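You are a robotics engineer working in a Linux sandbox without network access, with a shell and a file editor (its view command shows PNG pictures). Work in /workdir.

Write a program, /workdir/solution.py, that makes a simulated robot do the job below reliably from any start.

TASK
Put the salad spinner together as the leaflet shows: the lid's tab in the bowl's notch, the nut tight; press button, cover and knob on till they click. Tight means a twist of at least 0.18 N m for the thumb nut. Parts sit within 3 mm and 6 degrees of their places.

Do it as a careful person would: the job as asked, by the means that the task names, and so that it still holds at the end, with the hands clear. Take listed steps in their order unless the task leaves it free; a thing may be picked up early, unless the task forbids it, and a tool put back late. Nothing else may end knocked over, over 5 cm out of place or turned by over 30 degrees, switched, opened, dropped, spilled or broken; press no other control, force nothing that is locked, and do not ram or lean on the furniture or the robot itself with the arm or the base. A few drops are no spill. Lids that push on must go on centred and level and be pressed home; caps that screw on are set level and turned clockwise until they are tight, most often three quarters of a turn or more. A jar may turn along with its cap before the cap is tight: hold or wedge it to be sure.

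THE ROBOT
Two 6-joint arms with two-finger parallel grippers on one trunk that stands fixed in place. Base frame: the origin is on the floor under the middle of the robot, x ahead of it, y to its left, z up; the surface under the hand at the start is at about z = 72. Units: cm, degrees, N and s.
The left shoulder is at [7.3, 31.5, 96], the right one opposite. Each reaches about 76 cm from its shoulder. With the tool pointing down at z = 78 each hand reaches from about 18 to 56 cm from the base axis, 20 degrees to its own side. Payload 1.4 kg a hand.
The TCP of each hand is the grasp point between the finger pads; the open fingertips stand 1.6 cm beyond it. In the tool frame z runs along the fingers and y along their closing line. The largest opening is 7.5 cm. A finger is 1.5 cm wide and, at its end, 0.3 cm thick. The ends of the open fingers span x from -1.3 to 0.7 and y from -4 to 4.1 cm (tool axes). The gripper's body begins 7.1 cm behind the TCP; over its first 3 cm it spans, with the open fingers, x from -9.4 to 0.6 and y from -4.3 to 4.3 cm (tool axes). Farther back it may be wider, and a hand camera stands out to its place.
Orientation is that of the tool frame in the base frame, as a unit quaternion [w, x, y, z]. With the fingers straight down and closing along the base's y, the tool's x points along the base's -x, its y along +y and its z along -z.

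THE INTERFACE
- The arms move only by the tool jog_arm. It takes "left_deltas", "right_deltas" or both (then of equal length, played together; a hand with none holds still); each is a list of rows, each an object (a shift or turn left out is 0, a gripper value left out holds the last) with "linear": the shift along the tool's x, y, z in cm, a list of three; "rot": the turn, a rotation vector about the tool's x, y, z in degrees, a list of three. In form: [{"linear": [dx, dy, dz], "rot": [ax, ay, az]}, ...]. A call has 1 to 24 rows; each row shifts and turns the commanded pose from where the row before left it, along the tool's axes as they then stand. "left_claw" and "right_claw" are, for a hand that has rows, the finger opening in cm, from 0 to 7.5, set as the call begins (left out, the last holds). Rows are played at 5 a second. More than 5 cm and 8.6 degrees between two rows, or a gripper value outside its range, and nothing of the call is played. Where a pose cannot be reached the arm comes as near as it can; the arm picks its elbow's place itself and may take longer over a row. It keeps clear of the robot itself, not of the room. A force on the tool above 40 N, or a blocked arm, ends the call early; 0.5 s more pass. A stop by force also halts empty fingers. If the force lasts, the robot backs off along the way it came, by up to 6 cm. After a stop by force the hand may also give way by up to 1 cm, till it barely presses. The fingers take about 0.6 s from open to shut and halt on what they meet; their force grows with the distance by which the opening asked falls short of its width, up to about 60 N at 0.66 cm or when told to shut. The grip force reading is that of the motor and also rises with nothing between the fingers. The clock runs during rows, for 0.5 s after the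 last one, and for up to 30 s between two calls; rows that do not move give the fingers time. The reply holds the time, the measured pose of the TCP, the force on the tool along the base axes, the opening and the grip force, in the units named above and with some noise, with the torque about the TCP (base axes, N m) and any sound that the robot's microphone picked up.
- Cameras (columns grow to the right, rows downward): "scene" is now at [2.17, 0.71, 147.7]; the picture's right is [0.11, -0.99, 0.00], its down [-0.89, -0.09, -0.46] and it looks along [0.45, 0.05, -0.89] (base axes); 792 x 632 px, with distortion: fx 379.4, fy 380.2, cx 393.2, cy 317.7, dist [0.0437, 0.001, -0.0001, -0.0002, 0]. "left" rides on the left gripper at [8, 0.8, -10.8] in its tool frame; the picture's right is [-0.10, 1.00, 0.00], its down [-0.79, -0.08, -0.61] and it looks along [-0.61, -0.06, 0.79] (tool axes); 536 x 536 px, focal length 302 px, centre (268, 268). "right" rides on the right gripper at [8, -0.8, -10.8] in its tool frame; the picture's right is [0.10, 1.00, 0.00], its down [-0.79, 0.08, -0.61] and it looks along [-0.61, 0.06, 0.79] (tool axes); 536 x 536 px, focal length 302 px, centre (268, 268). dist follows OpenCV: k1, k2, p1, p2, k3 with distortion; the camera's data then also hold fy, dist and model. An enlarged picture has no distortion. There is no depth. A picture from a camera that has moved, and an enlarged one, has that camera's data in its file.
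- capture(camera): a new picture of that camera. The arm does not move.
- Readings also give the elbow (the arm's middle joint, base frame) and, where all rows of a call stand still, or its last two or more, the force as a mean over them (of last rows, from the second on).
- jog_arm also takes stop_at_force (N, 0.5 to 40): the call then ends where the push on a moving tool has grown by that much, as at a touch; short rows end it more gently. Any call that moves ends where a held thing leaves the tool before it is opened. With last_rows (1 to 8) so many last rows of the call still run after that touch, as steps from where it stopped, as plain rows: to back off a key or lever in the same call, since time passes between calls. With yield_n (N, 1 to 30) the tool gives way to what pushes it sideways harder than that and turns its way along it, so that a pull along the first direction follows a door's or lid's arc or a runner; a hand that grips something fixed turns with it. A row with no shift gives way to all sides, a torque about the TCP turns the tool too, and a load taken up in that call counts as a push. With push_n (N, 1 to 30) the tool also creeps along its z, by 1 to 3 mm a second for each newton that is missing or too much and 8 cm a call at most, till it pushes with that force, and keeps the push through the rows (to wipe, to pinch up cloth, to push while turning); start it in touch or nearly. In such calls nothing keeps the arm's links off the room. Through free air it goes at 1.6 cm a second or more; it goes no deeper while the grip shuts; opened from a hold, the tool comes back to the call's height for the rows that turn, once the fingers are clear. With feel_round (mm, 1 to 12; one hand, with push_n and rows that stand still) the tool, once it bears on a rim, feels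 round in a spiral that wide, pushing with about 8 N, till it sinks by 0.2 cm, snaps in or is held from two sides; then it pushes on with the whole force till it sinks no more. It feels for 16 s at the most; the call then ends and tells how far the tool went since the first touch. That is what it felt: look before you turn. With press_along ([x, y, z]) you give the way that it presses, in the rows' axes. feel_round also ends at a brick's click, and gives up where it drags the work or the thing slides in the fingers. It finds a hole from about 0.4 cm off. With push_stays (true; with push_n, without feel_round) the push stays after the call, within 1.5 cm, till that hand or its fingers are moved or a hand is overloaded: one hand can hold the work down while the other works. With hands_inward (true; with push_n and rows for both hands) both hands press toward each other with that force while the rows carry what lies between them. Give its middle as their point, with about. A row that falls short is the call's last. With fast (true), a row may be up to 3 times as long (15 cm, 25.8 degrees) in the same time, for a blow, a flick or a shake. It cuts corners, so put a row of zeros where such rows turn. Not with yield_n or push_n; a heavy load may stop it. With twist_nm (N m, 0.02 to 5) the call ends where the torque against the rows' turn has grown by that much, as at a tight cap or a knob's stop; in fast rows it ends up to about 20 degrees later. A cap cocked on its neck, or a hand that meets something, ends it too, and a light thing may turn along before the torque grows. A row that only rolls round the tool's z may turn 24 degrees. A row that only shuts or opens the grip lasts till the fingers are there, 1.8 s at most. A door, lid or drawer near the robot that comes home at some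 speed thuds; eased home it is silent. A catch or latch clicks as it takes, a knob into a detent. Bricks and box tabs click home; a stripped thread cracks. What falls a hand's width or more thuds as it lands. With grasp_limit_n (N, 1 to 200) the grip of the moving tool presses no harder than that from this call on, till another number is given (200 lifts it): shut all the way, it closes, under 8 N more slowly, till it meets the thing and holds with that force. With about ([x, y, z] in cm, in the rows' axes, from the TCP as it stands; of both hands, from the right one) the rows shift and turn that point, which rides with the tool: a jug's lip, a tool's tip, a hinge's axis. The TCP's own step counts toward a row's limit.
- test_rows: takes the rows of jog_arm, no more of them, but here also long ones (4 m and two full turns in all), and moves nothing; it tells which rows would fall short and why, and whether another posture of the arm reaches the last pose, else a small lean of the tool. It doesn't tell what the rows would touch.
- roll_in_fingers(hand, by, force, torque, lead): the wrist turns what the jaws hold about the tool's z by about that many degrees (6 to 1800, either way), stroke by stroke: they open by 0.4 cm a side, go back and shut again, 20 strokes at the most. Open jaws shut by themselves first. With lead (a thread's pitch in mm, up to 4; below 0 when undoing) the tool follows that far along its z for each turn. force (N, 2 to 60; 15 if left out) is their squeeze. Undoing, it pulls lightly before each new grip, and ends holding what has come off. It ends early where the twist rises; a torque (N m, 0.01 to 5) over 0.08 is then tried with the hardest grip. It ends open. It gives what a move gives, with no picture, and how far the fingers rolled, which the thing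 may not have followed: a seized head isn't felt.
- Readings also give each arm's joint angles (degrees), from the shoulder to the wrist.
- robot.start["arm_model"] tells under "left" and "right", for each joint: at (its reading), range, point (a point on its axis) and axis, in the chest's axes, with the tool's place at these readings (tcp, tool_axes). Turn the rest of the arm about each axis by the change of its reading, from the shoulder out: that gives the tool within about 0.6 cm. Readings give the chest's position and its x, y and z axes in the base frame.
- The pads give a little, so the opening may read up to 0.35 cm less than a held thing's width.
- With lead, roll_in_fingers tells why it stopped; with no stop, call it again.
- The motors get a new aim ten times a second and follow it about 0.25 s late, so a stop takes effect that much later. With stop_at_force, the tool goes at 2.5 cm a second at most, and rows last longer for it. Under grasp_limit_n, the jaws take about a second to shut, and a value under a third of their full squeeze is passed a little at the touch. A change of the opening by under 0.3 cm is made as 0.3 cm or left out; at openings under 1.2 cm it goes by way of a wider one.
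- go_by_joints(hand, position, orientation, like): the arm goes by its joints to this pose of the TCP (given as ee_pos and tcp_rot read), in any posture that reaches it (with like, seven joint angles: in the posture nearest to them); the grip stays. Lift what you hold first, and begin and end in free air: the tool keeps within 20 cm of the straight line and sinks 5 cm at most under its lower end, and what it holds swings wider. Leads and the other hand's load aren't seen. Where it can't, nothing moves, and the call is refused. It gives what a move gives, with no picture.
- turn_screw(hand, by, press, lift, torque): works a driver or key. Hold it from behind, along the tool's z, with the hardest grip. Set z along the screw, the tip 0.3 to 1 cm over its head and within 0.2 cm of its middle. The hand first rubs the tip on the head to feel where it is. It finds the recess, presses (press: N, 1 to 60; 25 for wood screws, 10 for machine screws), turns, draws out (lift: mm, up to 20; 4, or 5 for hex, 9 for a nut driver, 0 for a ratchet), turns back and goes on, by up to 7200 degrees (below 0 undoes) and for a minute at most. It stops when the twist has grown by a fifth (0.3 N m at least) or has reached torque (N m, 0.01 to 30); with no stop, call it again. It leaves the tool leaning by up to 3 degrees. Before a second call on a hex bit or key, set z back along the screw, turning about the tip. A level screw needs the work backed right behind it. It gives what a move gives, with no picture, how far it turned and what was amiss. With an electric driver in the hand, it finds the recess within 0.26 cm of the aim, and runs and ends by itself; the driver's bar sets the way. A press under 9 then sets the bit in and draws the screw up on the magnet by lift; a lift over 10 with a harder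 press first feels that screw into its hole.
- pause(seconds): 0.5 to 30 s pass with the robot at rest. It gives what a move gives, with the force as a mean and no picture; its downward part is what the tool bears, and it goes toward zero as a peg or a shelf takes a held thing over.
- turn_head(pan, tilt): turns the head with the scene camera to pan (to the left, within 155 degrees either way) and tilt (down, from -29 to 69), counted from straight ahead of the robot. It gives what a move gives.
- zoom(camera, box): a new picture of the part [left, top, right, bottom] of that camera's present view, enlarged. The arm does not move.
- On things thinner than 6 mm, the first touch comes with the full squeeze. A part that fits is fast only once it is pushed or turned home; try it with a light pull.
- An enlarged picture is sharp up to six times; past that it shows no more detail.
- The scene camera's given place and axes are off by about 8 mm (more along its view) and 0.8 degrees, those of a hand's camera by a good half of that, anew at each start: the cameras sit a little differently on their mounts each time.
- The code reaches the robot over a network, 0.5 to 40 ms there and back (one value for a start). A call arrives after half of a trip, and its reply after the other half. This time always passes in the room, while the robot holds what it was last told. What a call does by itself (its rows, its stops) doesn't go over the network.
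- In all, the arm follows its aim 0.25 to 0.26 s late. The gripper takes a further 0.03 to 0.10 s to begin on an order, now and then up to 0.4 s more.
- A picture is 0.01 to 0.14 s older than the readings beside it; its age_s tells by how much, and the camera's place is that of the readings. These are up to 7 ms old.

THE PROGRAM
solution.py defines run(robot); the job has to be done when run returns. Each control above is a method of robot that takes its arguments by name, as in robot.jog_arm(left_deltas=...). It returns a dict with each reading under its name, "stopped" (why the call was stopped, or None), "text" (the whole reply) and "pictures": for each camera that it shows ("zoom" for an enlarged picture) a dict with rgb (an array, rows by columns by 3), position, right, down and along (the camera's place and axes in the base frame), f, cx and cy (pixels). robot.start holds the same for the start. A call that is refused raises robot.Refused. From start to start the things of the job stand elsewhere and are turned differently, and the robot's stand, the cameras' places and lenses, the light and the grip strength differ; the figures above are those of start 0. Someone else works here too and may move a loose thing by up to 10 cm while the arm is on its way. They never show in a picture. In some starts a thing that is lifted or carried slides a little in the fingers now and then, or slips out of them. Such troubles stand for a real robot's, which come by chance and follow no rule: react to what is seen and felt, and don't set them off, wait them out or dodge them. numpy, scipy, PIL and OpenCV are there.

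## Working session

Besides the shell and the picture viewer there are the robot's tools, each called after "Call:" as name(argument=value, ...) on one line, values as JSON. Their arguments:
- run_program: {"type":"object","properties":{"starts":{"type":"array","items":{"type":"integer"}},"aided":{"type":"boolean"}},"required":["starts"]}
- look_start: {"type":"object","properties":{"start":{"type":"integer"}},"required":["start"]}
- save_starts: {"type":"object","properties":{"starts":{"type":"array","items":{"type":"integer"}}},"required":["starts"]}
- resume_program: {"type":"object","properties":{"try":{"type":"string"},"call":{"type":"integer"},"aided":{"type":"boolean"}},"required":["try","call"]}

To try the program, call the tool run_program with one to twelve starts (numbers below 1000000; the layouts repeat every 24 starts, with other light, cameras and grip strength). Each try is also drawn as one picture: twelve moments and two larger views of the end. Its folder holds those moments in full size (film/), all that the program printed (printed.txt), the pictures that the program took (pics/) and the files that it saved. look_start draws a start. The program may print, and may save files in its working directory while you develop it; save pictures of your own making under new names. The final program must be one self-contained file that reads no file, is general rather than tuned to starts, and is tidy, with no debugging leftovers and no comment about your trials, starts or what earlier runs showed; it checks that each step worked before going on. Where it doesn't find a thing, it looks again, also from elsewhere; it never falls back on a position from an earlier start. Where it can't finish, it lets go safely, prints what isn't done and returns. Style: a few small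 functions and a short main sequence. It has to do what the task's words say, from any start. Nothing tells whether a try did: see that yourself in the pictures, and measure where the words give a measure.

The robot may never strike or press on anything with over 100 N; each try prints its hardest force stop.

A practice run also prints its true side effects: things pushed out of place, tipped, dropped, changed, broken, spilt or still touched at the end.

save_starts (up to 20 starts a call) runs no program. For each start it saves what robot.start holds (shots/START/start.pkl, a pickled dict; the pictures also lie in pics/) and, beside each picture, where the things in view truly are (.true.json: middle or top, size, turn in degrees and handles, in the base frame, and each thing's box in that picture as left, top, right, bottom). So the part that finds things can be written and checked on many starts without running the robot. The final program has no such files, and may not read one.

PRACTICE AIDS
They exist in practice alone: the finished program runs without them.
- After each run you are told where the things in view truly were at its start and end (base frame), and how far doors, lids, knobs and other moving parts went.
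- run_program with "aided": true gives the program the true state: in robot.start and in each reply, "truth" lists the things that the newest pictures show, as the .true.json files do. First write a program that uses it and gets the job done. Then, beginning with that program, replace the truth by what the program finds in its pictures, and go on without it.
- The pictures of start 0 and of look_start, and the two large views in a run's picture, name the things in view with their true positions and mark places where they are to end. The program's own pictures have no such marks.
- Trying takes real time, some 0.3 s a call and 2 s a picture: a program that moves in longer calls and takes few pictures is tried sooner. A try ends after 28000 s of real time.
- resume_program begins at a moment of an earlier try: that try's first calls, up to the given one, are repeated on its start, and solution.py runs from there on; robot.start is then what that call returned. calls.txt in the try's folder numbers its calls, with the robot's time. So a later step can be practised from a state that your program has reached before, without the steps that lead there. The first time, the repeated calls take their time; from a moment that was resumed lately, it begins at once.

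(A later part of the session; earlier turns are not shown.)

```bash
cd /workdir && cat src/survey.py src/arm.py
```

```text
# ---------------------------------------------------------------- finding the parts

def likeness(view, colour):
    """Which pixels of the view have this colour."""
    hsv = cv2.cvtColor(view.smooth / 255, cv2.COLOR_RGB2HSV) * [0.5, 255, 1]
    hsv[..., 0] = (hsv[..., 0] + 20) % 180 - 20
    hsv[..., 2] /= np.median(hsv[..., 2])
    low, high = np.transpose(COLOURS[colour])
    return ((hsv > low) & (hsv < high)).all(2)


def silhouette(view, shape, T):
    mask = np.zeros(view.rgb.shape[:2], np.uint8)
    for corners in np.clip(view.project(apply(T, shape.triangles))[0], -3000, 3000).round().astype(np.int32):
        cv2.fillConvexPoly(mask, corners, 1)
    return mask


def blobs(view, part, known):
    """Places on the table with a patch of the part's colour and size, likeliest first."""
    if part.name == 'bowl':
        guesses = [pose([x, y, TABLE]) for x in (40, 52, 64) for y in range(-48, 49, 12)]
        fits = search(view, part.shape, guesses, 7, keep=8, doubt=(1.0, 0.5))
        return [view.at_height(view.project(apply(T, part.shape.middle))[0], TABLE + part.shape.middle[2]) for _, T in fits]
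    if part.colour == 'white':
        mask = view.smooth.min(2) / np.median(view.smooth.max(2))
    else:
        mask = likeness(view, part.colour).astype(np.float32)
    for other in known:
        if other.colour == part.colour:
            mask[cv2.dilate(silhouette(view, other.shape, other.pose), np.ones((5, 5))) > 0] = np.median(mask)
    core, around, height = part.blob
    x, y = np.mgrid[15:90:0.3, -78:78:0.3]
    grid = np.dstack([x, y, np.full_like(x, TABLE + height)])
    uv = view.project(grid)[0].astype(np.float32)
    plan = cv2.GaussianBlur(cv2.remap(mask, uv[..., 0], uv[..., 1], cv2.INTER_LINEAR), (0, 0), core / 0.6)
    ring = [np.roll(plan, shift, (0, 1)) for shift in circle(around / 0.3, 12).round().astype(int)]
    response = (plan - np.sort(ring, axis=0)[-3]) * (x > 23) * (x < (78 if part.big else 71))
    peaks = (response >= cv2.dilate(response, np.ones((int(around * 4) | 1,) * 2))) & (response > 0.08)
    return grid[peaks][np.argsort(-response[peaks])]


def resting(part, attitude, x, y, floor):
    """The part's pose, so turned, with its middle over (x, y) and its lowest point on the floor."""
    points, middle = apply(attitude, part.shape.points), apply(attitude, part.shape.middle)
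    return pose([x - middle[0], y - middle[1], floor - points[:, 2].min()]) @ attitude


def overlap(view, part, T, liking, blockers):
    """How well the part's colour fills its silhouette and ends with it; 1 where colour tells nothing."""
    if part.big or part.colour == 'white':
        return 1.0
    inside = silhouette(view, part.shape, T)
    width = int(0.25 * view.f / view.project(T[:3, 3])[1]) + 2
    around = cv2.dilate(inside, np.ones((2 * width + 1,) * 2)) > 0
    for body, place in blockers:
        if body not in SHAPES.values():
            around &= silhouette(view, body, place) == 0
    inside, liking = (inside > 0) & around, liking & around
    return min(1.0, 0.25 + (inside & liking).sum() / max(1, (inside | liking).sum()))


def polish(view, shape, T, blockers, doubt):
    """Fit afresh from poses close by, since edges that lie close together are easily mistaken."""
    best = fit(view, shape, T, blockers, (3, 1.8), doubt)
    for _ in range(3):
        score, T = best
        pivot = apply(T, shape.middle)
        depth = view.project(pivot)[1]
        size = min(0.03 * shape.radius + 0.04, 8 * depth / view.f)
        axes = np.array([*view.camera[:3, :2].T, unit(pivot - view.eye) * min(depth / shape.radius, 3 * doubt[0] / size)])
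        shifts = np.r_[axes, -axes, 2 * axes[2:], -2 * axes[2:]] * size
        turns = np.r_[axes[:2], -axes[:2]] * min(np.degrees(1.5 * size / shape.radius), doubt[-2] if len(doubt) > 2 else doubt[1])
        for step in np.r_[np.c_[shifts, 0 * shifts], np.c_[0 * turns, turns]]:
            best = max(best, fit(view, shape, nudged(T, step, pivot), blockers, (4, 2.5, 1.8), doubt, 400), key=first)
        if best[0] < score + 0.02:
            break
    return best


def match(view, part, guesses, slack, doubt, blockers=(), twins=True):
    """The best fit near any of the guesses, as (score, pose); edges and colour both count."""
    liking = None if part.big else likeness(view, part.colour)
    if part.name == 'crank':
        liking = 0.6 + 0.4 * liking
    fits = search(view, part.shape, guesses, slack, liking, blockers, 5 if part.big else 10, doubt)
    if not fits:
        return 0.0, guesses[0]
    T = max(fits, key=lambda item: item[0] * overlap(view, part, item[1], liking, blockers) * part.odds(item[1]))[1]
    if part.name == 'bowl':
        T = mark_turn(view, T)
    score, T = polish(view, part.shape, T, blockers, doubt)
    if twins and part.name in TWINS:
        twins = [T @ turn(z=a) for a in TWINS[part.name]]
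        score, T = max((fit(view, part.shape, P, blockers, (6, 3, 1.8), doubt, 1500) for P in twins), key=first)
    return score * overlap(view, part, T, liking, blockers), T


def mark_turn(view, T):
    """Turn the bowl's pose so that its mark lies on the green triangle under the notch."""
    green = cv2.GaussianBlur(likeness(view, 'green').astype(np.float32), (0, 0), 3)
    poses = [T @ turn(z=a) for a in range(0, 360, 2)]
    probes = [[0, -9.4, 8.4], [-1.5, -9.2, 7.6], [1.5, -9.2, 7.6], [0, -9.4, 9.6]]
    uv = view.project(np.array([apply(P, probes) for P in poses]))[0].astype(np.float32)
    seen = cv2.remap(green, uv[..., 0], uv[..., 1], cv2.INTER_LINEAR)
    return poses[np.argmax(seen[:, 0] - seen[:, 1:].max(1))]


def locate(view, part, spot, floors, doubt):
    """Fit the part, however it lies on one of the floors, to the patch of colour at the spot."""
    pixel, guesses = view.project(spot)[0], []
    for floor in floors:
        for attitude in part.attitudes():
            level = apply(resting(part, attitude, 0, 0, floor), part.shape.middle)[2]
            guesses.append(resting(part, attitude, *view.at_height(pixel, level)[:2], floor))
    return match(view, part, guesses, min(4.0, 0.8 + 0.7 * part.shape.radius), doubt)


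# ---------------------------------------------------------------- cameras and arms

class Mishap(Exception):
    """A step went wrong and may be tried again."""


class Camera:
    def __init__(self, robot, name, picture):
        self.robot, self.name = robot, name
        self.f, self.centre = picture['f'], np.array([picture['cx'], picture['cy']])
        self.size = np.array(picture['rgb'].shape[1::-1])

    def look(self, place, points, margin):
        """The view from this pose, enlarged on the points with a margin in cm."""
        points = np.reshape(apply(inv(place), points), (-1, 3))
        depth = np.maximum(points[:, 2:], 3)
        uv, pad = points[:, :2] / depth * self.f + self.centre, margin * self.f / depth
        low, high = np.clip((uv - pad).min(0), 0, self.size), np.clip((uv + pad).max(0), 0, self.size)
        half = self.size * np.clip(((high - low) / self.size).max(), 1 / 6, 0.99) / 2
        middle = np.clip((low + high) / 2, half, self.size - half)
        box = [int(round(v)) for v in np.r_[middle - half, middle + half]]
        return View(self.robot.zoom(camera=self.name, box=box)['pictures']['zoom'], place)


class Head:
    """The scene camera, turned to the table once and for all. Its frame, made level, is the world's."""

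    def __init__(self, robot):
        robot.turn_head(pan=0, tilt=57)
        picture = robot.capture(camera='scene')['pictures']['scene']
        self.camera, self.pose = Camera(robot, 'scene', picture), camera_pose(picture)

    def look(self, points, margin):
        return self.camera.look(self.pose, points, margin)


class Arm:
    """One arm. It learns how its joints' readings are off, and by how much friction leaves them behind their aims."""
    JERK = np.array([0.25, 0.15, 0.3, 0.15, 0.12, 0.12])
    STIFFNESS = np.array([80.0, 80.0, 80.0, 10.0, 10.0, 10.0])
    SUBSETS = [np.array([(k >> j) & 1 for j in range(6)], bool) for k in range(1, 64)]

    def __init__(self, robot, side):
        self.robot, self.side = robot, side
        self.camera = Camera(robot, side, robot.start['pictures'][side])
        self.offsets, self.shim, self.learnt = np.zeros(9), np.eye(4), np.zeros((2, 6))
        self.doubt = np.diag(np.square([1.5, 1.0, 1.5, 3.0, 2.5, 2.0, 1.5, 1.5, 0.6]))
        self.move, self.load, self.held, self.clarity, self.clicked = None, None, None, 0.0, False
        self.shut = self.parked = False
        self.read(robot.start)
        self.aim = self.pose
        self.lens = inv(self.pose) @ camera_pose(robot.start['pictures'][side])

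    # ------------------------------------------------------------ where it is

    def place(self, q):
        return self.shim @ pose(self.offsets[6:]) @ forward(self.side, q + self.offsets[:6])

    def joints(self, T):
        return inverse(self.side, pose(-self.offsets[6:]) @ inv(self.shim) @ T) - self.offsets[:6]

    def radial(self):
        """Turns the arm's axes (outward, sideways, up) into those of the base."""
        return rot([0, 0, self.q[0]])

    def jacobian(self, point=(0, 0, 0), q=None):
        """Shift of a tool point, and turn, per degree of each joint, in the arm's axes."""
        q = self.q if q is None else q
        slopes = np.array([twist(self.place(q), self.place(q + 0.1 * e), point) * 10 for e in np.eye(6)])
        return (slopes.reshape(6, 2, 3) @ rot([0, 0, q[0]])).reshape(6, 6).T

    def error(self, target, point=(0, 0, 0)):
        """The way to the target for a tool point, in the arm's axes."""
        return (twist(self.pose, target, point).reshape(2, 3) @ self.radial()).ravel()

    def read(self, reply):
        """The joint angles are rounded; the reading of the tool's position refines them."""
        a, s = reply[self.side + '_joint angles'], SIDE[self.side]
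        q = np.array([-s * a[0], a[1], a[3] - 90, a[4] - 90, s * (a[5] - 90), s * a[6]])
        p = forward(self.side, q)[:3, 3]
        J = np.array([forward(self.side, q + 0.1 * e)[:3, 3] - p for e in np.eye(6)]).T * 10
        self.q = q + J.T @ np.linalg.solve(J @ J.T + 0.1 * np.eye(3), reply[self.side + '_ee_pos'] - p)
        self.pose = self.place(self.q)
        self.opening, self.torque = reply[self.side + '_grip_width'], reply[self.side + '_moment'][2]
        self.clicked |= 'snap' in reply.get('heard', '')

    def learn(self, seen, known):
        """Correct the offsets from a thing of known pose as the hand camera shows it; its turn about the upright is left out."""
        relative = inv(self.pose) @ seen
        self.unpin()
        seen = self.pose @ relative
        J = np.c_[np.kron(np.eye(2), self.radial()) @ self.jacobian(relative[:3, 3]), np.eye(6)[:, :3]][:5]
        error = np.r_[known[:3, 3] - seen[:3, 3], np.degrees(np.cross(seen[:3, 2], known[:3, 2]))[:2]]
        self.doubt += np.diag(np.square([0.15] * 6 + [0.05] * 3))
        gain = self.doubt @ J.T @ np.linalg.inv(J @ self.doubt @ J.T + np.diag(np.square([0.1, 0.1, 0.1, 0.2, 0.2])))
        self.offsets += gain @ error
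        self.doubt -= gain @ J @ self.doubt
        self.pose = self.place(self.q)
        self.pin(self.pose @ relative, known @ turn(z=yaw_of(inv(known) @ self.pose @ relative)))
        dbg('   learn', self.side, 'error', error, 'offsets', self.offsets)

    def pin(self, seen, known):
        """Shift the arm's idea of its pose so that, hereabouts, what it sees agrees with what is known."""
        self.shim = known @ inv(seen) @ self.shim
        self.pose = self.place(self.q)

    def unpin(self):
        self.pin(self.shim, np.eye(4))

    def look(self, points, margin):
        return self.camera.look(self.pose @ self.lens, points, margin)

    def blocker(self, margin=0.08):
        return hand_shape(self.opening, margin), self.pose

    # ------------------------------------------------------------ orders to the motors

    def finish(self, reply):
        self.read(reply)
        self.parked = False
        dbg_reply(self, reply)
        if reply['stopped']:
            self.aim = forward(self.side, self.q)
            raise Mishap('the %s arm %s' % (self.side, reply['stopped']))

    def send(self, q):
        """Aim the joints at these angles in one hop."""
        q, s = np.clip(q, LOW, HIGH), SIDE[self.side]
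        T = forward(self.side, q)
        try:
            reply = self.robot.go_by_joints(hand=self.side, position=T[:3, 3].tolist(),
                                            orientation=np.roll(Rotation.from_matrix(T[:3, :3]).as_quat(), 1).tolist(),
                                            like=np.array([-s * q[0], q[1], 0, q[2] + 90, q[3] + 90, s * q[4] + 90, s * q[5]]).tolist())
        except self.robot.Refused:
            dbg('   REFUSED', q)
            return self.play([q])
        self.aim = T
        self.finish(reply)

    def play(self, aims, **stops):
        """Pass smoothly through the joint aims."""
        rows = []
        for q in aims:
            T = forward(self.side, q)
            step = inv(self.aim) @ T
            shift, spin = step[:3, 3], rotvec(step)
            n = int(max(np.linalg.norm(shift) / 4.5, np.linalg.norm(spin) / 8)) + 1
            rows += [{'linear': (rot(-spin * k / n) @ shift / n).tolist(), 'rot': (spin / n).tolist()} for k in range(n)]
            self.aim = T
        for k in range(0, len(rows), 24):
            self.finish(self.robot.jog_arm(**{self.side + '_deltas': rows[k:k + 24]}, **stops))

    def grip(self, opening, force=40):
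        orders = {self.side + '_deltas': [{'linear': [0, 0, 0]}] * (4 if opening else 7), self.side + '_claw': float(min(opening, 7.5))}
        self.shut = not opening
        self.finish(self.robot.jog_arm(grasp_limit_n=force, **orders))

    # ------------------------------------------------------------ moving against friction

    def lags(self, q=None):
        """How far rising and falling joints stay behind their aims."""
        shoulder = max((self.q if q is None else q)[1], 0)
        return self.learnt + [[0.3, 0.55 + 0.02 * shoulder, 0.85, 1.1, 0.9, 0.8], [-0.3, -0.95 - 0.027 * shoulder, -1.15, -1.15, -0.9, -0.8]]

    def lead(self, motion, q=None):
        """The lag to expect in joints that move by this much; a joint at rest is aimed at mid-play."""
        rising, falling = self.lags(q)
        return (rising + falling) / 2 + np.clip(motion / 0.03, -1, 1) * (rising - falling) / 2

    def note_lag(self, aim, motion, went):
        """Learn from where the joints came to rest: one that did not stir needs more."""
        stuck = went * np.sign(motion) < 0.04
        for way, known, learnt in zip((1, -1), self.lags(), self.learnt):
            excess = aim - self.q - known
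            learnt += np.where(stuck, way * np.clip(way * excess + 0.06, 0.06, 0.3), np.clip(0.5 * excess, -0.6, 0.6)) * (way * motion > 0.02)
        self.learnt = np.clip(self.learnt, -1.5, 1.5)

    def relax(self):
        self.send(self.q + self.lead(np.zeros(6)))

    def step(self, motion, free=True):
        """Move the joints by a little. Their lag is learnt only in free air."""
        before, aim = self.q, self.q + motion + self.lead(motion)
        self.send(aim)
        if free:
            self.note_lag(aim, motion, self.q - before)
        dbg('      step', motion, 'went', self.q - before, 'lag', aim - self.q, level=2)

    def nudge(self, target, tolerance, point=(0, 0, 0), free=True):
        """One step toward the target by the steadiest joints that will do. Gives whether any was worth while."""
        error, J = self.error(target, point) / tolerance, self.jacobian(point) / np.reshape(tolerance, (6, 1))
        choices = []
        for use in self.SUBSETS:
            motion = np.zeros(6)
            motion[use] = np.linalg.solve(J[:, use].T @ J[:, use] + 0.02 * np.eye(use.sum()), J[:, use].T @ error)
            choices.append((np.sum((J @ motion - error) ** 2) + np.sum((J * self.JERK * use) ** 2), motion))
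        cost, motion = min(choices, key=first)
        if cost < error @ error - 0.3:
            self.step(motion, free)
        return cost < error @ error - 0.3

    def settle(self, target, tolerance, point=(0, 0, 0), tries=6):
        """Bring a tool point within the tolerance (arm's axes) of the target."""
        for _ in range(tries):
            if np.any(np.abs(self.error(target, point)) > tolerance):
                self.nudge(target, tolerance, point)

    def slide(self, target, point=(0, 0, 0), free=True):
        """To the target along a straight line, piece by piece."""
        start, way = self.pose, twist(self.pose, target, point)
        n = int(np.linalg.norm(way[:3]) / 1.5) + 1
        for k in range(1, n + 1):
            self.nudge(nudged(start, way * k / n, apply(start, point)), (0.1, 0.1, 0.2, 1.5, 1.5, 1.5), point, free)

    def touch_down(self, target):
        """Straight down toward the target, till something bears the load."""
        reach = 0.6
        while reach < 1.3 and self.pose[2, 3] > target[2, 3]:
            height = self.pose[2, 3]
            self.nudge(rise(height - reach - target[2, 3]) @ target, (0.2, 0.2, 0.1, 2, 2, 2), free=False)
            reach = 0.6 if height - self.pose[2, 3] > 0.25 else reach + 0.4

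    def lifted(self, q, point, height, outward=0.0):
        """The joint angles that raise a tool point by the shoulder and the wrist's pitch alone."""
        goal = apply(self.place(q), point) + rot([0, 0, q[0]]) @ [outward, 0, height]
        for _ in range(3):
            way = (goal - apply(self.place(q), point)) @ rot([0, 0, q[0]])
            q = q + np.eye(6)[:, [1, 3]] @ np.linalg.solve(self.jacobian(point, q)[np.ix_([0, 2], [1, 3])], way[[0, 2]])
        return q

    def peck(self, gap, depth, point, sweep=True):
        """Down by the shoulder alone, whose arc is sure. If held up past the gap, sweep outward."""
        start, aim = apply(self.pose, point)[2], self.q + self.lead(np.eye(6)[1])
        rising, falling = self.lags()
        aim[1] += 0.5 * gap
        for _ in range(7):
            aim[1] += 0.3
            self.send(aim)
            sunk = start - apply(self.pose, point)[2]
            dbg('      peck', sunk, 'lag', aim - self.q, level=2)
            if sunk > depth:
                break
            if sweep and sunk > gap - 0.15 and aim[1] - self.q[1] > rising[1] + 0.45:
                aim[3] = min(aim[3], self.q[3] + falling[3]) - 0.25

    def bearing(self, q, force, point, motion=None):
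        """The aim so far past these joint angles that a tool point bears down with the force."""
        torques = -self.jacobian(point, q)[2] * np.degrees(0.01) * force
        lead = self.lead(torques * [0, 1, 1, 1, 0, 0] if motion is None else motion, q)
        return q + lead + np.degrees(torques / self.STIFFNESS)

    def screw(self, path, torque, helper):
        """Follow the path, bearing down lightly: smoothly till the twist grows, then step by step. Gives whether it reached the torque.

        A stop slackens both arms, so the helping one gets its aim anew."""
        aims = [self.bearing(q, 6, TIP, motion / 10) for q, motion in zip(path, np.gradient(path, axis=0))]
        self.send(aims[0])
        try:
            self.play(aims[1:], twist_nm=0.15)
        except Mishap:
            helper.send(inverse(helper.side, helper.aim))
            for aim in aims[np.abs(path - self.q)[:, 5].argmin():]:
                self.send(aim)
                dbg('     turn', self.q[5], self.opening, 'M', self.torque)
                if self.torque > torque:
                    break
        return self.torque > torque

    def arc(self, centre):
        """The joint angles that take the leaning hand clockwise about its fingertips, in small even steps, on its own side."""
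        path = self.joints(np.array([hand_pose(centre, heading, 45) @ pose(-TIP) for heading in np.arange(90, -12, -0.5)]))
        path = path[((path > STEADY + 10) & (path < HIGH - 10)).all(1)]
        if len(path) < 40:
            raise Mishap('it is out of reach')
        length = np.cumsum(np.abs(np.diff(path, axis=0, prepend=path[:1]) / [4, 4, 2.4, 4, 4, 4]).max(1))
        return path[np.unique(length.astype(int), return_index=True)[1]]

    def go(self, *targets):
        """Through the poses in turn, by joint steps of some 3 cm."""
        q, aims, motion = self.q, [], np.zeros(6)
        for T in targets:
            goal = np.clip(self.joints(T), LOW, HIGH)
            way = twist(self.place(q), self.place(goal))
            length = max(np.linalg.norm(way[:3]), np.linalg.norm(way[3:]) / 2.2)
            if length > 0.05:
                n, motion = int(length / 3) + 2, goal - q
                shares = (1 - np.cos(np.arange(1, n + 1) * np.pi / n)) / 4 + np.arange(1, n + 1) / n / 2
                aims += [q + motion * share + self.lead(motion, q + motion * share) for share in shares]
                q = goal
        if aims:
            self.play(aims[:-1])
            self.send(aims[-1])
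            self.learnt = self.learnt * 0.5
            motion = motion * (np.abs(motion) > 1.5)
            self.note_lag(aims[-1], motion, motion)
```

```bash
cd /workdir && cat src/plan.py; sed -n 1,290p src/job.py
```

```text
# ---------------------------------------------------------------- choosing how to take a part

def solids(things):
    """Each loft of the (shape, pose, wall) things as a box with round corners; with a wall, as a tube."""
    frames, sizes = [], []
    for shape, T, wall in things:
        for points in (piece.reshape(-1, 3) for piece in shape.lofts):
            middle, half = (points.max(0) + points.min(0)) / 2, np.ptp(points, axis=0) / 2
            corner = (half[:2].sum() - np.abs(points - middle)[:, :2].sum(1).max()) / (2 - np.sqrt(2))
            frames.append(inv(T @ pose(middle)))
            sizes.append([*half, min(corner, *half[:2]), wall or 99])
    return np.array(frames), np.array(sizes)


@functools.cache
def hand_points(opening):
    """Points on the hand, its wrist's motor and its camera's line of sight, each with the room it needs."""
    shares = np.r_[0:2:0.2, 2:3.01:0.125]
    rings = np.array([np.interp(shares, range(4), column) for column in FINGER.reshape(4, -1).T]).T.reshape(-1, 4, 3)
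    one = np.concatenate([rings[:, a] + (rings[:, b] - rings[:, a]) * s for a, b in ((0, 1), (3, 2)) for s in np.linspace(0, 1, 4)])
    one = np.c_[one + [0, opening / 2, 0], 0.1 + 0.1 * np.maximum(-one[:, 2], 0)]
    body = [[x, y, z, 1.5] for x in (-9.4, -6, -2.7, 0.6) for y in (-4.3, -1.5, 1.5, 4.3) for z in (-7.5, -11, -15)]
    camera = [[8.5, 0, -11.4, 3.1], [4, 0, -10.5, 2.0], *([8 * s, 0, -10.8 * s, 0.2] for s in (0.35, 0.5, 0.65, 0.8))]
    wrist = [[x - 4.4, y, -16.6, 4.0] for x, y in circle(6.3, 12)[3:10]]
    return np.concatenate([one, one * [1, -1, 1, 1], body, camera, wrist])


def room(T, hand, obstacles, floor):
    """How far the hand, in this pose, stays clear of the obstacles and of the floor."""
    points, need = apply(T, hand[:, :3]), hand[:, 3]
    frames, sizes = obstacles
    near = np.linalg.norm(frames[:, :3] @ T[:, 3], axis=1) < np.linalg.norm(sizes[:, :3], axis=1) + 24
    frames, sizes = frames[near], sizes[near, None]
    d = np.abs(points @ frames[:, :3, :3].transpose(0, 2, 1) + frames[:, None, :3, 3]) - sizes[..., :3]
    flat = d[..., :2] + sizes[..., 3:4]
    side = np.linalg.norm(np.maximum(flat, 0), axis=2) + np.minimum(flat.max(2), 0) - sizes[..., 3]
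    side = np.maximum(side, -side - sizes[..., 4])
    distance = np.hypot(np.maximum(side, 0), np.maximum(d[..., 2], 0)) + np.minimum(np.maximum(side, d[..., 2]), 0)
    ground = points[:, 2] - np.where(need > 1.4, BOARD, floor)
    return (np.minimum(distance.min(0, initial=99), ground) - need).min()


def awkwardness(arm, T):
    """What it costs to hold the tool in these poses; endless near the joints' limits."""
    q, slope = arm.joints(T), T[..., 2, 2]
    cost = (q[..., 4] / 45) ** 2 + (q[..., 5] / 65) ** 2 + (np.maximum(-30 - q[..., 2], 0) / 16) ** 2 + 9 * np.maximum(0.8 + slope, 0) ** 2
    return np.where(((q > LOW + 6) & (q < HIGH - 6)).all(-1) & (slope < -0.3), cost, np.inf)


def cheapest(costs, limit):
    """The indices of the costs under the limit, cheapest first."""
    under = np.nonzero(costs < limit)
    return np.transpose(under)[np.argsort(costs[under])]


def free_spots(view, part, others):
    """For either side and the middle, a place near the robot where the table looks bare and even."""
    spots, reach = [], part.shape.radius + 1.5
    disc = np.concatenate([np.c_[circle(r, 30), np.zeros(30)] for r in np.linspace(0.3, reach, 8)])
    for wish in ((35, 25), (35, 0), (35, -25)):
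        places = np.mgrid[-5:13:1.5, -13:13.1:1.5, :1].reshape(3, -1).T + [*wish, BOARD]
        colours = np.log(view.sample(view.project(places[:, None] + disc)[0]) + 10)
        colours -= 0.7 * colours.mean(2, keepdims=True)
        uneven = np.linalg.norm(colours - np.median(colours, axis=1, keepdims=True), axis=2).max(1)
        gaps = np.min([np.linalg.norm((places - apply(other.pose, other.shape.middle))[:, :2], axis=1) - other.shape.radius for other in others], axis=0)
        costs = 30 * np.maximum(uneven - 0.1, 0) + np.linalg.norm(places[:, :2] - wish, axis=1) / 8 + np.maximum(reach + 5 - gaps, 0) / 2
        spots.append((costs.min(), places[costs.argmin()]))
    return [spot for cost, spot in spots if cost < max(3, min(spots, key=first)[0] + 0.5)]


class Move:
    """A way to take a part from its start to a goal: to its seat if it goes home, else to a spot on the table."""

    def __init__(self, cost, arm, grip, width, start, goal, home):
        self.cost, self.arm, self.grip, self.width = cost, arm, grip, width
        self.start, self.goal, self.home = start, goal, home

    def gripping(self):
        return max(self.width - 0.6, 0.1) < self.arm.opening < self.width + 0.6


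class Planner:
    """Chooses the least awkward way to move a part, with room for the hand at both ends."""

    def __init__(self, arms, part, seats, obstacles):
        self.arms, self.part, self.seats, self.obstacles = arms, part, np.array(seats), obstacles
        self.grips, self.widths, self.ranks = part.grips
        self.around, self.known = solids(obstacles), {}
        self.seating = 1.6 * self.holding(self.seats[:, None] @ self.grips)

    def holding(self, poses):
        return np.array([awkwardness(arm, poses) for arm in self.arms])

    def squeeze(self, T, opening, things, floor):
        """What it costs that the hand has little room."""
        gap = room(T, hand_points(min(opening, 7.5)), things, floor)
        return np.inf if gap < 0 else 3 * max(0.15 - gap, 0)

    def taking(self, start):
        """The squeeze, by grip, of taking the part from this pose."""
        things = solids(self.obstacles + [(self.part.shape, start, None)] * (self.part.name != 'basket'))
        on_edge = min(abs(tilt(start) - flat) for flat in (0, 180, *self.part.lying)) > 4
        floor = apply(start, self.part.shape.points)[:, 2].min() + 0.6 * on_edge
        return lambda k: self.squeeze(start @ self.grips[k], self.widths[k] + 1.4, things, floor)

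    def leaving(self, a, k):
        """The cost of the best seat for this arm and grip, and that seat."""
        best = np.inf, None
        for s, in cheapest(self.seating[a, :, k], self.seating[a, :, k].min() + 1):
            T = rise(self.part.drop) @ self.seats[s] @ self.grips[k]
            key = (np.round(T, 2) + 0.0).tobytes(), self.widths[k]
                self.known[key] = 0 if self.part.name == 'basket' else self.squeeze(T, self.widths[k] + 0.7, self.around, TABLE)
            best = min(best, (self.seating[a, s, k] + self.known[key], self.seats[s]), key=first)
        return best

    def direct(self, start, limit=np.inf):
        """The best move from the start to a seat, or None if it would cost more than the limit."""
        costs, taking, best = self.holding(start @ self.grips) + self.ranks, self.taking(start), None
        bounds = costs + self.seating.min(1)
        for a, k in cheapest(bounds, limit):
            if bounds[a, k] >= limit:
                break
            cost, seat = self.leaving(a, k)
            if cost + costs[a, k] < limit and (cost := cost + costs[a, k] + taking(k)) < limit:
                limit, best = cost, Move(cost, self.arms[a], self.grips[k], self.widths[k], start, seat, True)
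        return best

    def detour(self, start, spots, limit):
        """The best move to one of the spots, counting what is left to do from there."""
        part, taking, best, seen = self.part, self.taking(start), None, set()
        costs = self.holding(start @ self.grips) + self.ranks
        for k in np.nonzero(costs.min(0) < limit)[0]:
            costs[:, k] += taking(k)
        usable = np.nonzero(costs.min(0) < limit)[0]
        hands = np.array([hand_pose(spot + 2 * UP, heading, lean) for spot in spots for heading in ROUND for lean in range(-50, 51, 10)])
        turns = hands[:, None, :3, :3] @ self.grips[usable, :3, :3].transpose(0, 2, 1)
        tilts = np.degrees(np.arccos(np.clip(turns[..., 2, 2], -1, 1)))
        rests = np.where(tilts < 45, 0, part.lying[0] if part.lying and part.period < 360 else 0)
        slack = abs(tilts - np.where(rests, 85, 0))
        bounds = costs[:, None, usable] + self.holding(hands)[..., None] + 1.5 + np.where(slack < 21, (slack / 14) ** 2, np.inf)
        headings = np.degrees(np.where(rests, np.arctan2(turns[..., 1, 2], turns[..., 0, 2]), np.arctan2(turns[..., 1, 0], turns[..., 0, 0])))
        kinds = np.round(headings % np.where(rests, 360, part.period or 1) / 20)
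        for a, h, u in cheapest(bounds, limit):
            kind, k = (*hands[h, :2, 3], rests[h, u], kinds[h, u]), usable[u]
            if bounds[a, h, u] >= limit or kind in seen:
                continue
            goal = resting(part, pose(R=turns[h, u]), *hands[h, :2, 3], BOARD)
            cost = bounds[a, h, u] + self.squeeze(goal @ self.grips[k], self.widths[k] + 1.2, self.around, BOARD)
            if cost < limit:
                seen.add(kind)
                settled = pose(R=rot(unit(np.cross(UP, goal[:3, 2])) * (rests[h, u] - tilts[h, u]))) @ goal
                later = self.direct(resting(part, settled, *hands[h, :2, 3], BOARD), min(limit - cost, 7))
                cost += later.cost if later else 7 + rests[h, u] / 60
            if cost < limit:
                limit, best = cost, Move(cost, self.arms[a], self.grips[k], self.widths[k], start, goal, False)
        return best


# ---------------------------------------------------------------- the job

STAND = Shape(prism(oblong(50, 96), 74, 96, at=(-7, 0)))
FOUND = 0.68
# The reading of the torque includes up to 0.2 N m of the joints' friction.
TIGHT = 0.42
# Till the nut holds it down, the crank tips by its own weight.
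TIPPED = rise(0.67) @ turn(y=17)
TABLE_CORNERS = (28, 64, TABLE), (28, -64, TABLE), (80, 0, TABLE)
COVERED = Shape(*SHAPES['lid'].lofts, *[piece + [AXLE[0] - 1.41, 0, 0] for piece in SHAPES['cover'].lofts])


class Failure(Exception):
    pass


def twin(part, T, like):
    """Of the poses that look the same as T, the one nearest to another."""
    spin = -yaw_of(inv(like) @ T)
    return T @ turn(z=part.period * round(spin / part.period) if part.period else spin)


def astray(T, seat):
    """How far a pose is from a seat: across and up in cm, and its tilt."""
    offset = inv(seat) @ T
    return np.array([np.linalg.norm(offset[:2, 3]), abs(offset[2, 3]), tilt(offset)])


def grounded(view, part, T, floor):
    """A small part's distance is told better by the table under it than by its size."""
    ray = unit(apply(T, part.shape.middle) - view.eye)
    return T if part.big else pose(ray * (floor - apply(T, part.shape.points)[:, 2].min()) / ray[2]) @ T


class Job:
    def __init__(self, robot):
        self.robot, self.head = robot, None
        self.arms = [Arm(robot, side) for side in SIDE]
        self.parts = make_parts()
        self.bowl, self.lid = self.parts['bowl'], self.parts['lid']
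        self.bowl.placed = True
        dbg_begin(self)

    def others(self, part):
        return [other for other in self.parts.values() if other is not part and other.pose is not None]

    def blockers(self, part):
        """What may hide some of the part. Once on, the cover counts as a piece of the lid."""
        skipped = (self.bowl, self.parts['cover']) if self.lid.shape is COVERED else (self.bowl,)
        near = [(other.shape, other.pose) for other in self.others(part) if other not in skipped and
                np.linalg.norm(other.pose[:2, 3] - part.pose[:2, 3]) < other.shape.radius + part.shape.radius + 6]
        return near + [arm.blocker() for arm in self.arms if not arm.parked]

    def top(self):
        """The uppermost big part of the spinner so far."""
        return [part for part in self.parts.values() if part.big and part.placed][-1]

    # ------------------------------------------------------------ getting to know the scene

    def floor(self, view, spot):
        """The height of what the view shows at a spot: the lid, or else the table."""
        if self.lid.placed:
            height = self.lid.pose[2, 3]
            if np.linalg.norm(view.at_height(view.project(spot)[0], height + 1)[:2] - self.lid.pose[:2, 3]) < 10:
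                return height
        return TABLE + 0.4

    def viewpoints(self):
        """The scene camera, twice, and then the hand cameras over the table."""
        yield from (self.head, self.head)
        for arm in self.arms:
            for x, y, heading, lean in ((42, 22, -20, 0), (30, 36, 10, -20), (30, 10, -30, -20), (42, 40, 30, 0)):
                self.travel(arm, hand_pose((x, y * SIDE[arm.side], 98), heading * SIDE[arm.side], lean))
                yield arm
            self.park(arm)

    def find(self, part, floors=None, doubt=(0.5, 15)):
        """Look for the part on the whole table."""
        for eye in self.viewpoints():
            wide = eye.look(TABLE_CORNERS, 0)
            for spot in blobs(wide, part, self.others(part))[:8]:
                view, floor = eye.look([spot], part.shape.radius + 4), self.floor(wide, spot)
                score, T = locate(view, part, spot, floors or (floor,), doubt)
                dbg('  find', part.name, spot, score, dbg_pose(T))
                dbg_view('find %s: %.2f' % (part.name, score), view, [(part.shape, T)])
                if score > FOUND:
                    part.pose = grounded(view, part, T, floor)
                    return eye is self.head or self.park(eye)
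        raise Failure('the %s is nowhere to be seen' % part.name)

    def refind(self, part):
        """Look for the part where it was last seen, and else everywhere."""
        view = self.head.look([apply(part.pose, part.shape.middle)], part.shape.radius + 4)
        score, T = match(view, part, [part.pose], 2.0, (0.5, 8), self.blockers(part))
        dbg('  refind', part.name, score, dbg_pose(T))
        dbg_view('refind %s: %.2f' % (part.name, score), view, [(part.shape, T)])
        floor = apply(part.pose, part.shape.points)[:, 2].min()
        if score > FOUND:
            part.pose = grounded(view, part, T, floor if floor > 77 else TABLE + 0.4)
        else:
            self.find(part)

    def survey(self):
        for arm in self.arms:
            self.park(arm)
        self.head = Head(self.robot)
        big = [self.parts[name] for name in ('basket', 'drive plate', 'lid')]
        for part in big:
            self.find(part, (71.5, 73, 74.5), (2, 10))
        eye, up = self.head.pose[:3, 3], unit(np.median([part.pose[:3, 2] for part in big], axis=0))
        level = pose(eye, rot(np.degrees(np.cross(up, UP)))) @ pose(-eye)
        level = rise(BOARD - np.median([(level @ part.pose)[2, 3] for part in big] - np.array([0, 1.02, 1.12]))) @ level
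        for thing in big + [self.head]:
            thing.pose = level @ thing.pose
        self.find(self.bowl, (TABLE,), (0.15, 0.3))
        for part in sorted(self.parts.values(), key=lambda part: -part.shape.radius):
            if not part.big:
                self.find(part)

    def calibrate(self, arm):
        """Find the hand camera's place from the fingers that it shows, and the arm's offsets from the bowl."""
        way = self.bowl.pose[:2, 3] - [6, 30 * SIDE[arm.side]]
        heading, best, tips = np.degrees(np.arctan2(way[1], way[0])), 0, fingertips(7.5)
        for back, height, lean, swing in ((10, 22, 10, 0), (4, 20, 25, 15), (2, 18, 35, -15)):
            self.travel(arm, hand_pose(self.bowl.pose[:3, 3] + np.r_[-back * unit(way), height], heading + swing, lean))
            view = arm.look(apply(arm.pose, tips.points), 1.5)
            score, T = search(view, tips, [arm.pose], 1.5, doubt=(0.5, 0.3))[0]
            dbg('  lens', score, twist(np.eye(4), inv(arm.pose) @ T))
            dbg_view('lens: %.2f' % score, view, [(tips, T)])
            if score > best:
                best, arm.lens = score, inv(T) @ arm.pose @ arm.lens
            view = arm.look(apply(self.bowl.pose, self.bowl.shape.points), 5)
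            score, T = search(view, self.bowl.shape, [self.bowl.pose], 5, blockers=[arm.blocker()], doubt=(3, 8))[0]
            score, T = polish(view, self.bowl.shape, T, [arm.blocker()], (2, 5))
            dbg('  bowl', score, dbg_pose(T))
            dbg_view('bowl: %.2f' % score, view, [(self.bowl.shape, T)], [arm.blocker()])
            if score > 0.5:
                arm.learn(T, self.bowl.pose)
        self.park(arm)

    def track(self):
        """Follow the spinner if it has been shifted."""
        top = self.top()
        for slack, sweep in ((1.0, 20), (12.0, 90)):
            guesses = [top.pose @ turn(z=a) for a in (range(-sweep, sweep + 1, 5) if top.shape is COVERED else [0])]
            view = self.head.look(apply(top.pose, top.shape.points), slack + 0.5)
            score, T = match(view, top, guesses, slack, (1, 1, 0.03, 0.3, 0.3, 4), self.blockers(top) if slack < 2 else (), top.name != 'lid')
            dbg('  track', top.name, score, twist(top.pose, twin(top, T, top.pose)))
            dbg_view('track %s: %.2f' % (top.name, score), view, [(top.shape, T)], self.blockers(top))
            if score > 0.5:
                spin = wrap(yaw_of(inv(top.pose) @ T), top.period or 1) * (top.shape is COVERED or top.name == 'drive plate')
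                shift = pose([*T[:2, 3], 0]) @ turn(z=spin * (top is self.lid)) @ pose([*-top.pose[:2, 3], 0])
                for part in self.parts.values():
                    part.pose = shift @ part.pose if part.placed else part.pose
                top.pose = top.pose @ turn(z=spin * (top is not self.lid))
                return self.parts['crank'].placed and self.track_crank(view, self.parts['crank'])

    def track_crank(self, view, crank):
        """The crank may turn along with the nut, and it rises as the nut comes down."""
        hub = self.parts['large gear'].pose @ pose(crank.seat)
        guesses = [hub @ turn(z=a) @ T for a in range(0, 360, 10) for T in (turn(), TIPPED)]
        score, T = match(view, crank, guesses, 0.5, (0.2, 5), self.blockers(crank))
        dbg('  crank', score, dbg_pose(T), astray(T, hub))
        if score > 0.5:
            crank.pose = T if tilt(T) > 3 else hub @ turn(z=yaw_of(inv(hub) @ T))

    # ------------------------------------------------------------ moving about

    def travel(self, arm, target):
        """Up, in front of the leaflet, across and down."""
        points = hand_points(7.5)
        if arm.load:
            points = np.r_[points, np.pad(apply(arm.held, arm.load.shape.points), ((0, 0), (0, 1)))]
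        top = max((apply(part.pose, part.shape.points)[:, 2].max() for part in self.others(arm.load)), default=90)

        def raised(T):
            return rise(max(0, top + 3 - (apply(T, points[:, :3])[:, 2] - points[:, 3] / 2).min())) @ T

        def drawn(T):
            return pose([min(0, 67 - apply(T, points[:, :3])[:, 0].max()), 0, 0]) @ raised(T)

        ends = np.clip(arm.joints(np.array([drawn(arm.pose), drawn(target)])), LOW, HIGH)
        across = [drawn(arm.place(q)) for q in np.linspace(*ends, 2 + int(np.ptp(ends, axis=0).max() / 25))]
        near = np.linalg.norm((target - arm.pose)[:2, 3]) < 3
        arm.go(*([] if near else [raised(arm.pose), *across, raised(target)]), target)

    def park(self, arm):
        arm.unpin()
        self.travel(arm, arm.place(np.array([50 * SIDE[arm.side], 0, 0, -10, 0, 0])))
        arm.parked = True

    def seats(self, part):
        """The poses in which the part may go on: gears in mesh, the crank pointing outward."""
        def spin(name):
            return yaw_of(inv(self.bowl.pose) @ self.parts[name].pose)

        spins = np.arange(0.0, 360, 30 if part.name == 'drive plate' else part.period or 15)
        if part.name == 'large gear':
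            spins -= wrap(spin('small gear'), 30) / 2
        if part.name == 'crank':
            spins -= 90 * round(spin('large gear') / 90)
        return [self.parts[part.mate].pose @ pose(part.seat) @ turn(z=a) for a in spins]

    def seat(self, part, like):
        return min(self.seats(part), key=lambda T: abs(yaw_of(inv(like) @ T)))

    def spots(self, part):
        return free_spots(self.head.look(TABLE_CORNERS, 0), part, self.others(part))

    def plan(self, part):
        obstacles = [(other.shape, other.pose, 0.5 if other.name in ('bowl', 'basket') else None) for other in self.others(part)]
        planner = Planner(self.arms, part, self.seats(part), obstacles + [(STAND, np.eye(4), None)])
        move = planner.direct(part.pose)
        if not part.big and (not move or move.cost > 3):
            move = planner.detour(part.pose, self.spots(part), move.cost if move else 20) or move
        if not move:
            raise Failure('the %s is out of reach' % part.name)
        dbg('  plan', part.name, move.arm.side, 'home' if move.home else 'to ' + dbg_pose(move.goal), 'cost', move.cost, 'q', move.arm.joints(part.pose @ move.grip), move.arm.joints(move.goal @ move.grip), 'grip', move.grip[:3, 3])
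        return move

    # ------------------------------------------------------------ taking

    def sight(self, arm, part, slack):
        """Refine the pose of a part on the table with the hand camera."""
        view = arm.look(apply(part.pose, part.shape.points), slack + 0.5)
        blockers = self.blockers(part)
        score, T = match(view, part, [part.pose], slack, (slack / 2, 8), blockers)
        dbg('  sight', part.name, score, dbg_pose(T), twist(part.pose, twin(part, T, part.pose)))
        dbg_view('sight %s: %.2f' % (part.name, score), view, [(part.shape, T)], blockers)
        if score < 0.5:
            raise Mishap('it is not where it was')
        part.pose = twin(part, T, part.pose)

    def take(self, part, move):
        arm = move.arm
        arm.grip(7.5)
        self.travel(arm, rise(6) @ part.pose @ move.grip)
        self.sight(arm, part, 2.5)
        arm.grip(move.width + 1.8)
        arm.go(rise(2.5) @ part.pose @ move.grip)
        self.sight(arm, part, 0.8)
        arm.settle(rise(2.0) @ part.pose @ move.grip, [0.2, 0.15, 0.5, 2, 2, 2], tries=3)
        arm.slide(rise(0.3) @ part.pose @ move.grip)
        self.sight(arm, part, 0.4)
        arm.settle(part.pose @ move.grip, [0.15, 0.12, 0.1, 2.5, 2.5, 2.5], tries=4)
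        dbg('  at grip', arm.error(part.pose @ move.grip))
        arm.relax()
        arm.grip(0)
        dbg('  gripped', arm.opening, 'want', move.width, arm.error(part.pose @ move.grip))
        if not move.gripping():
            raise Mishap('the fingers missed it')
        arm.move, arm.load, arm.held, arm.clicked, move.start = move, part, inv(arm.pose) @ part.pose, False, part.pose
        arm.go(rise(4) @ arm.pose)
        if not part.big:
            self.gauge(arm, arm.look(apply(arm.pose @ arm.held, part.shape.points), 1.1), True)

    def gauge(self, arm, view, wide):
        """Measure how the part sits in the fingers."""
        part = arm.load
        guess = part.pose = arm.pose @ arm.held
        blockers = self.blockers(part)
        score, T = fit(view, part.shape, guess, blockers, (6, 3, 1.5), (0.05, 2))
        if wide or score < 0.85 * arm.clarity:
            score, T = max((score, T), match(view, part, [guess], 0.8, (0.4, 8), blockers, False), key=first)
            arm.clarity = score if wide else max(score, 0.93 * arm.clarity)
        dbg('  held', score, twist(guess, twin(part, T, guess)), 'opening', arm.opening)
        dbg_view('load %s: %.2f' % (part.name, score), view, [(part.shape, T)], blockers, only=wide or score < 0.45)
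        if score < 0.45:
            raise Mishap('it has slipped')
        part.pose = twin(part, T, guess)
        arm.held = inv(arm.pose) @ part.pose

    # ------------------------------------------------------------ placing

    def watch_big(self, arm, wide):
        """Measure a big part in the hand with the scene camera."""
        part, guess = arm.load, arm.pose @ arm.held
        view, blockers = self.head.look(apply(guess, part.shape.points), 1.5), [arm.blocker(0.5)]
        score, T = fit(view, part.shape, guess, blockers, (20, 12, 6, 3, 1.8), (0.5, 2))
        if wide or score < 0.85 * arm.clarity:
            score, T = max((score, T), match(view, part, [guess], 2.5, (1.0, 6), blockers, False), key=first)
            arm.clarity = score
        T = twin(part, T, guess)
        dbg('  watch', part.name, score, dbg_pose(T), twist(guess, T))
        dbg_view('watch %s: %.2f' % (part.name, score), view, [(part.shape, T)], blockers)
        if score < 0.4:
            raise Mishap('it has slipped')
        arm.pin(pose(guess[:3, 3]), pose(T[:3, 3]))
```

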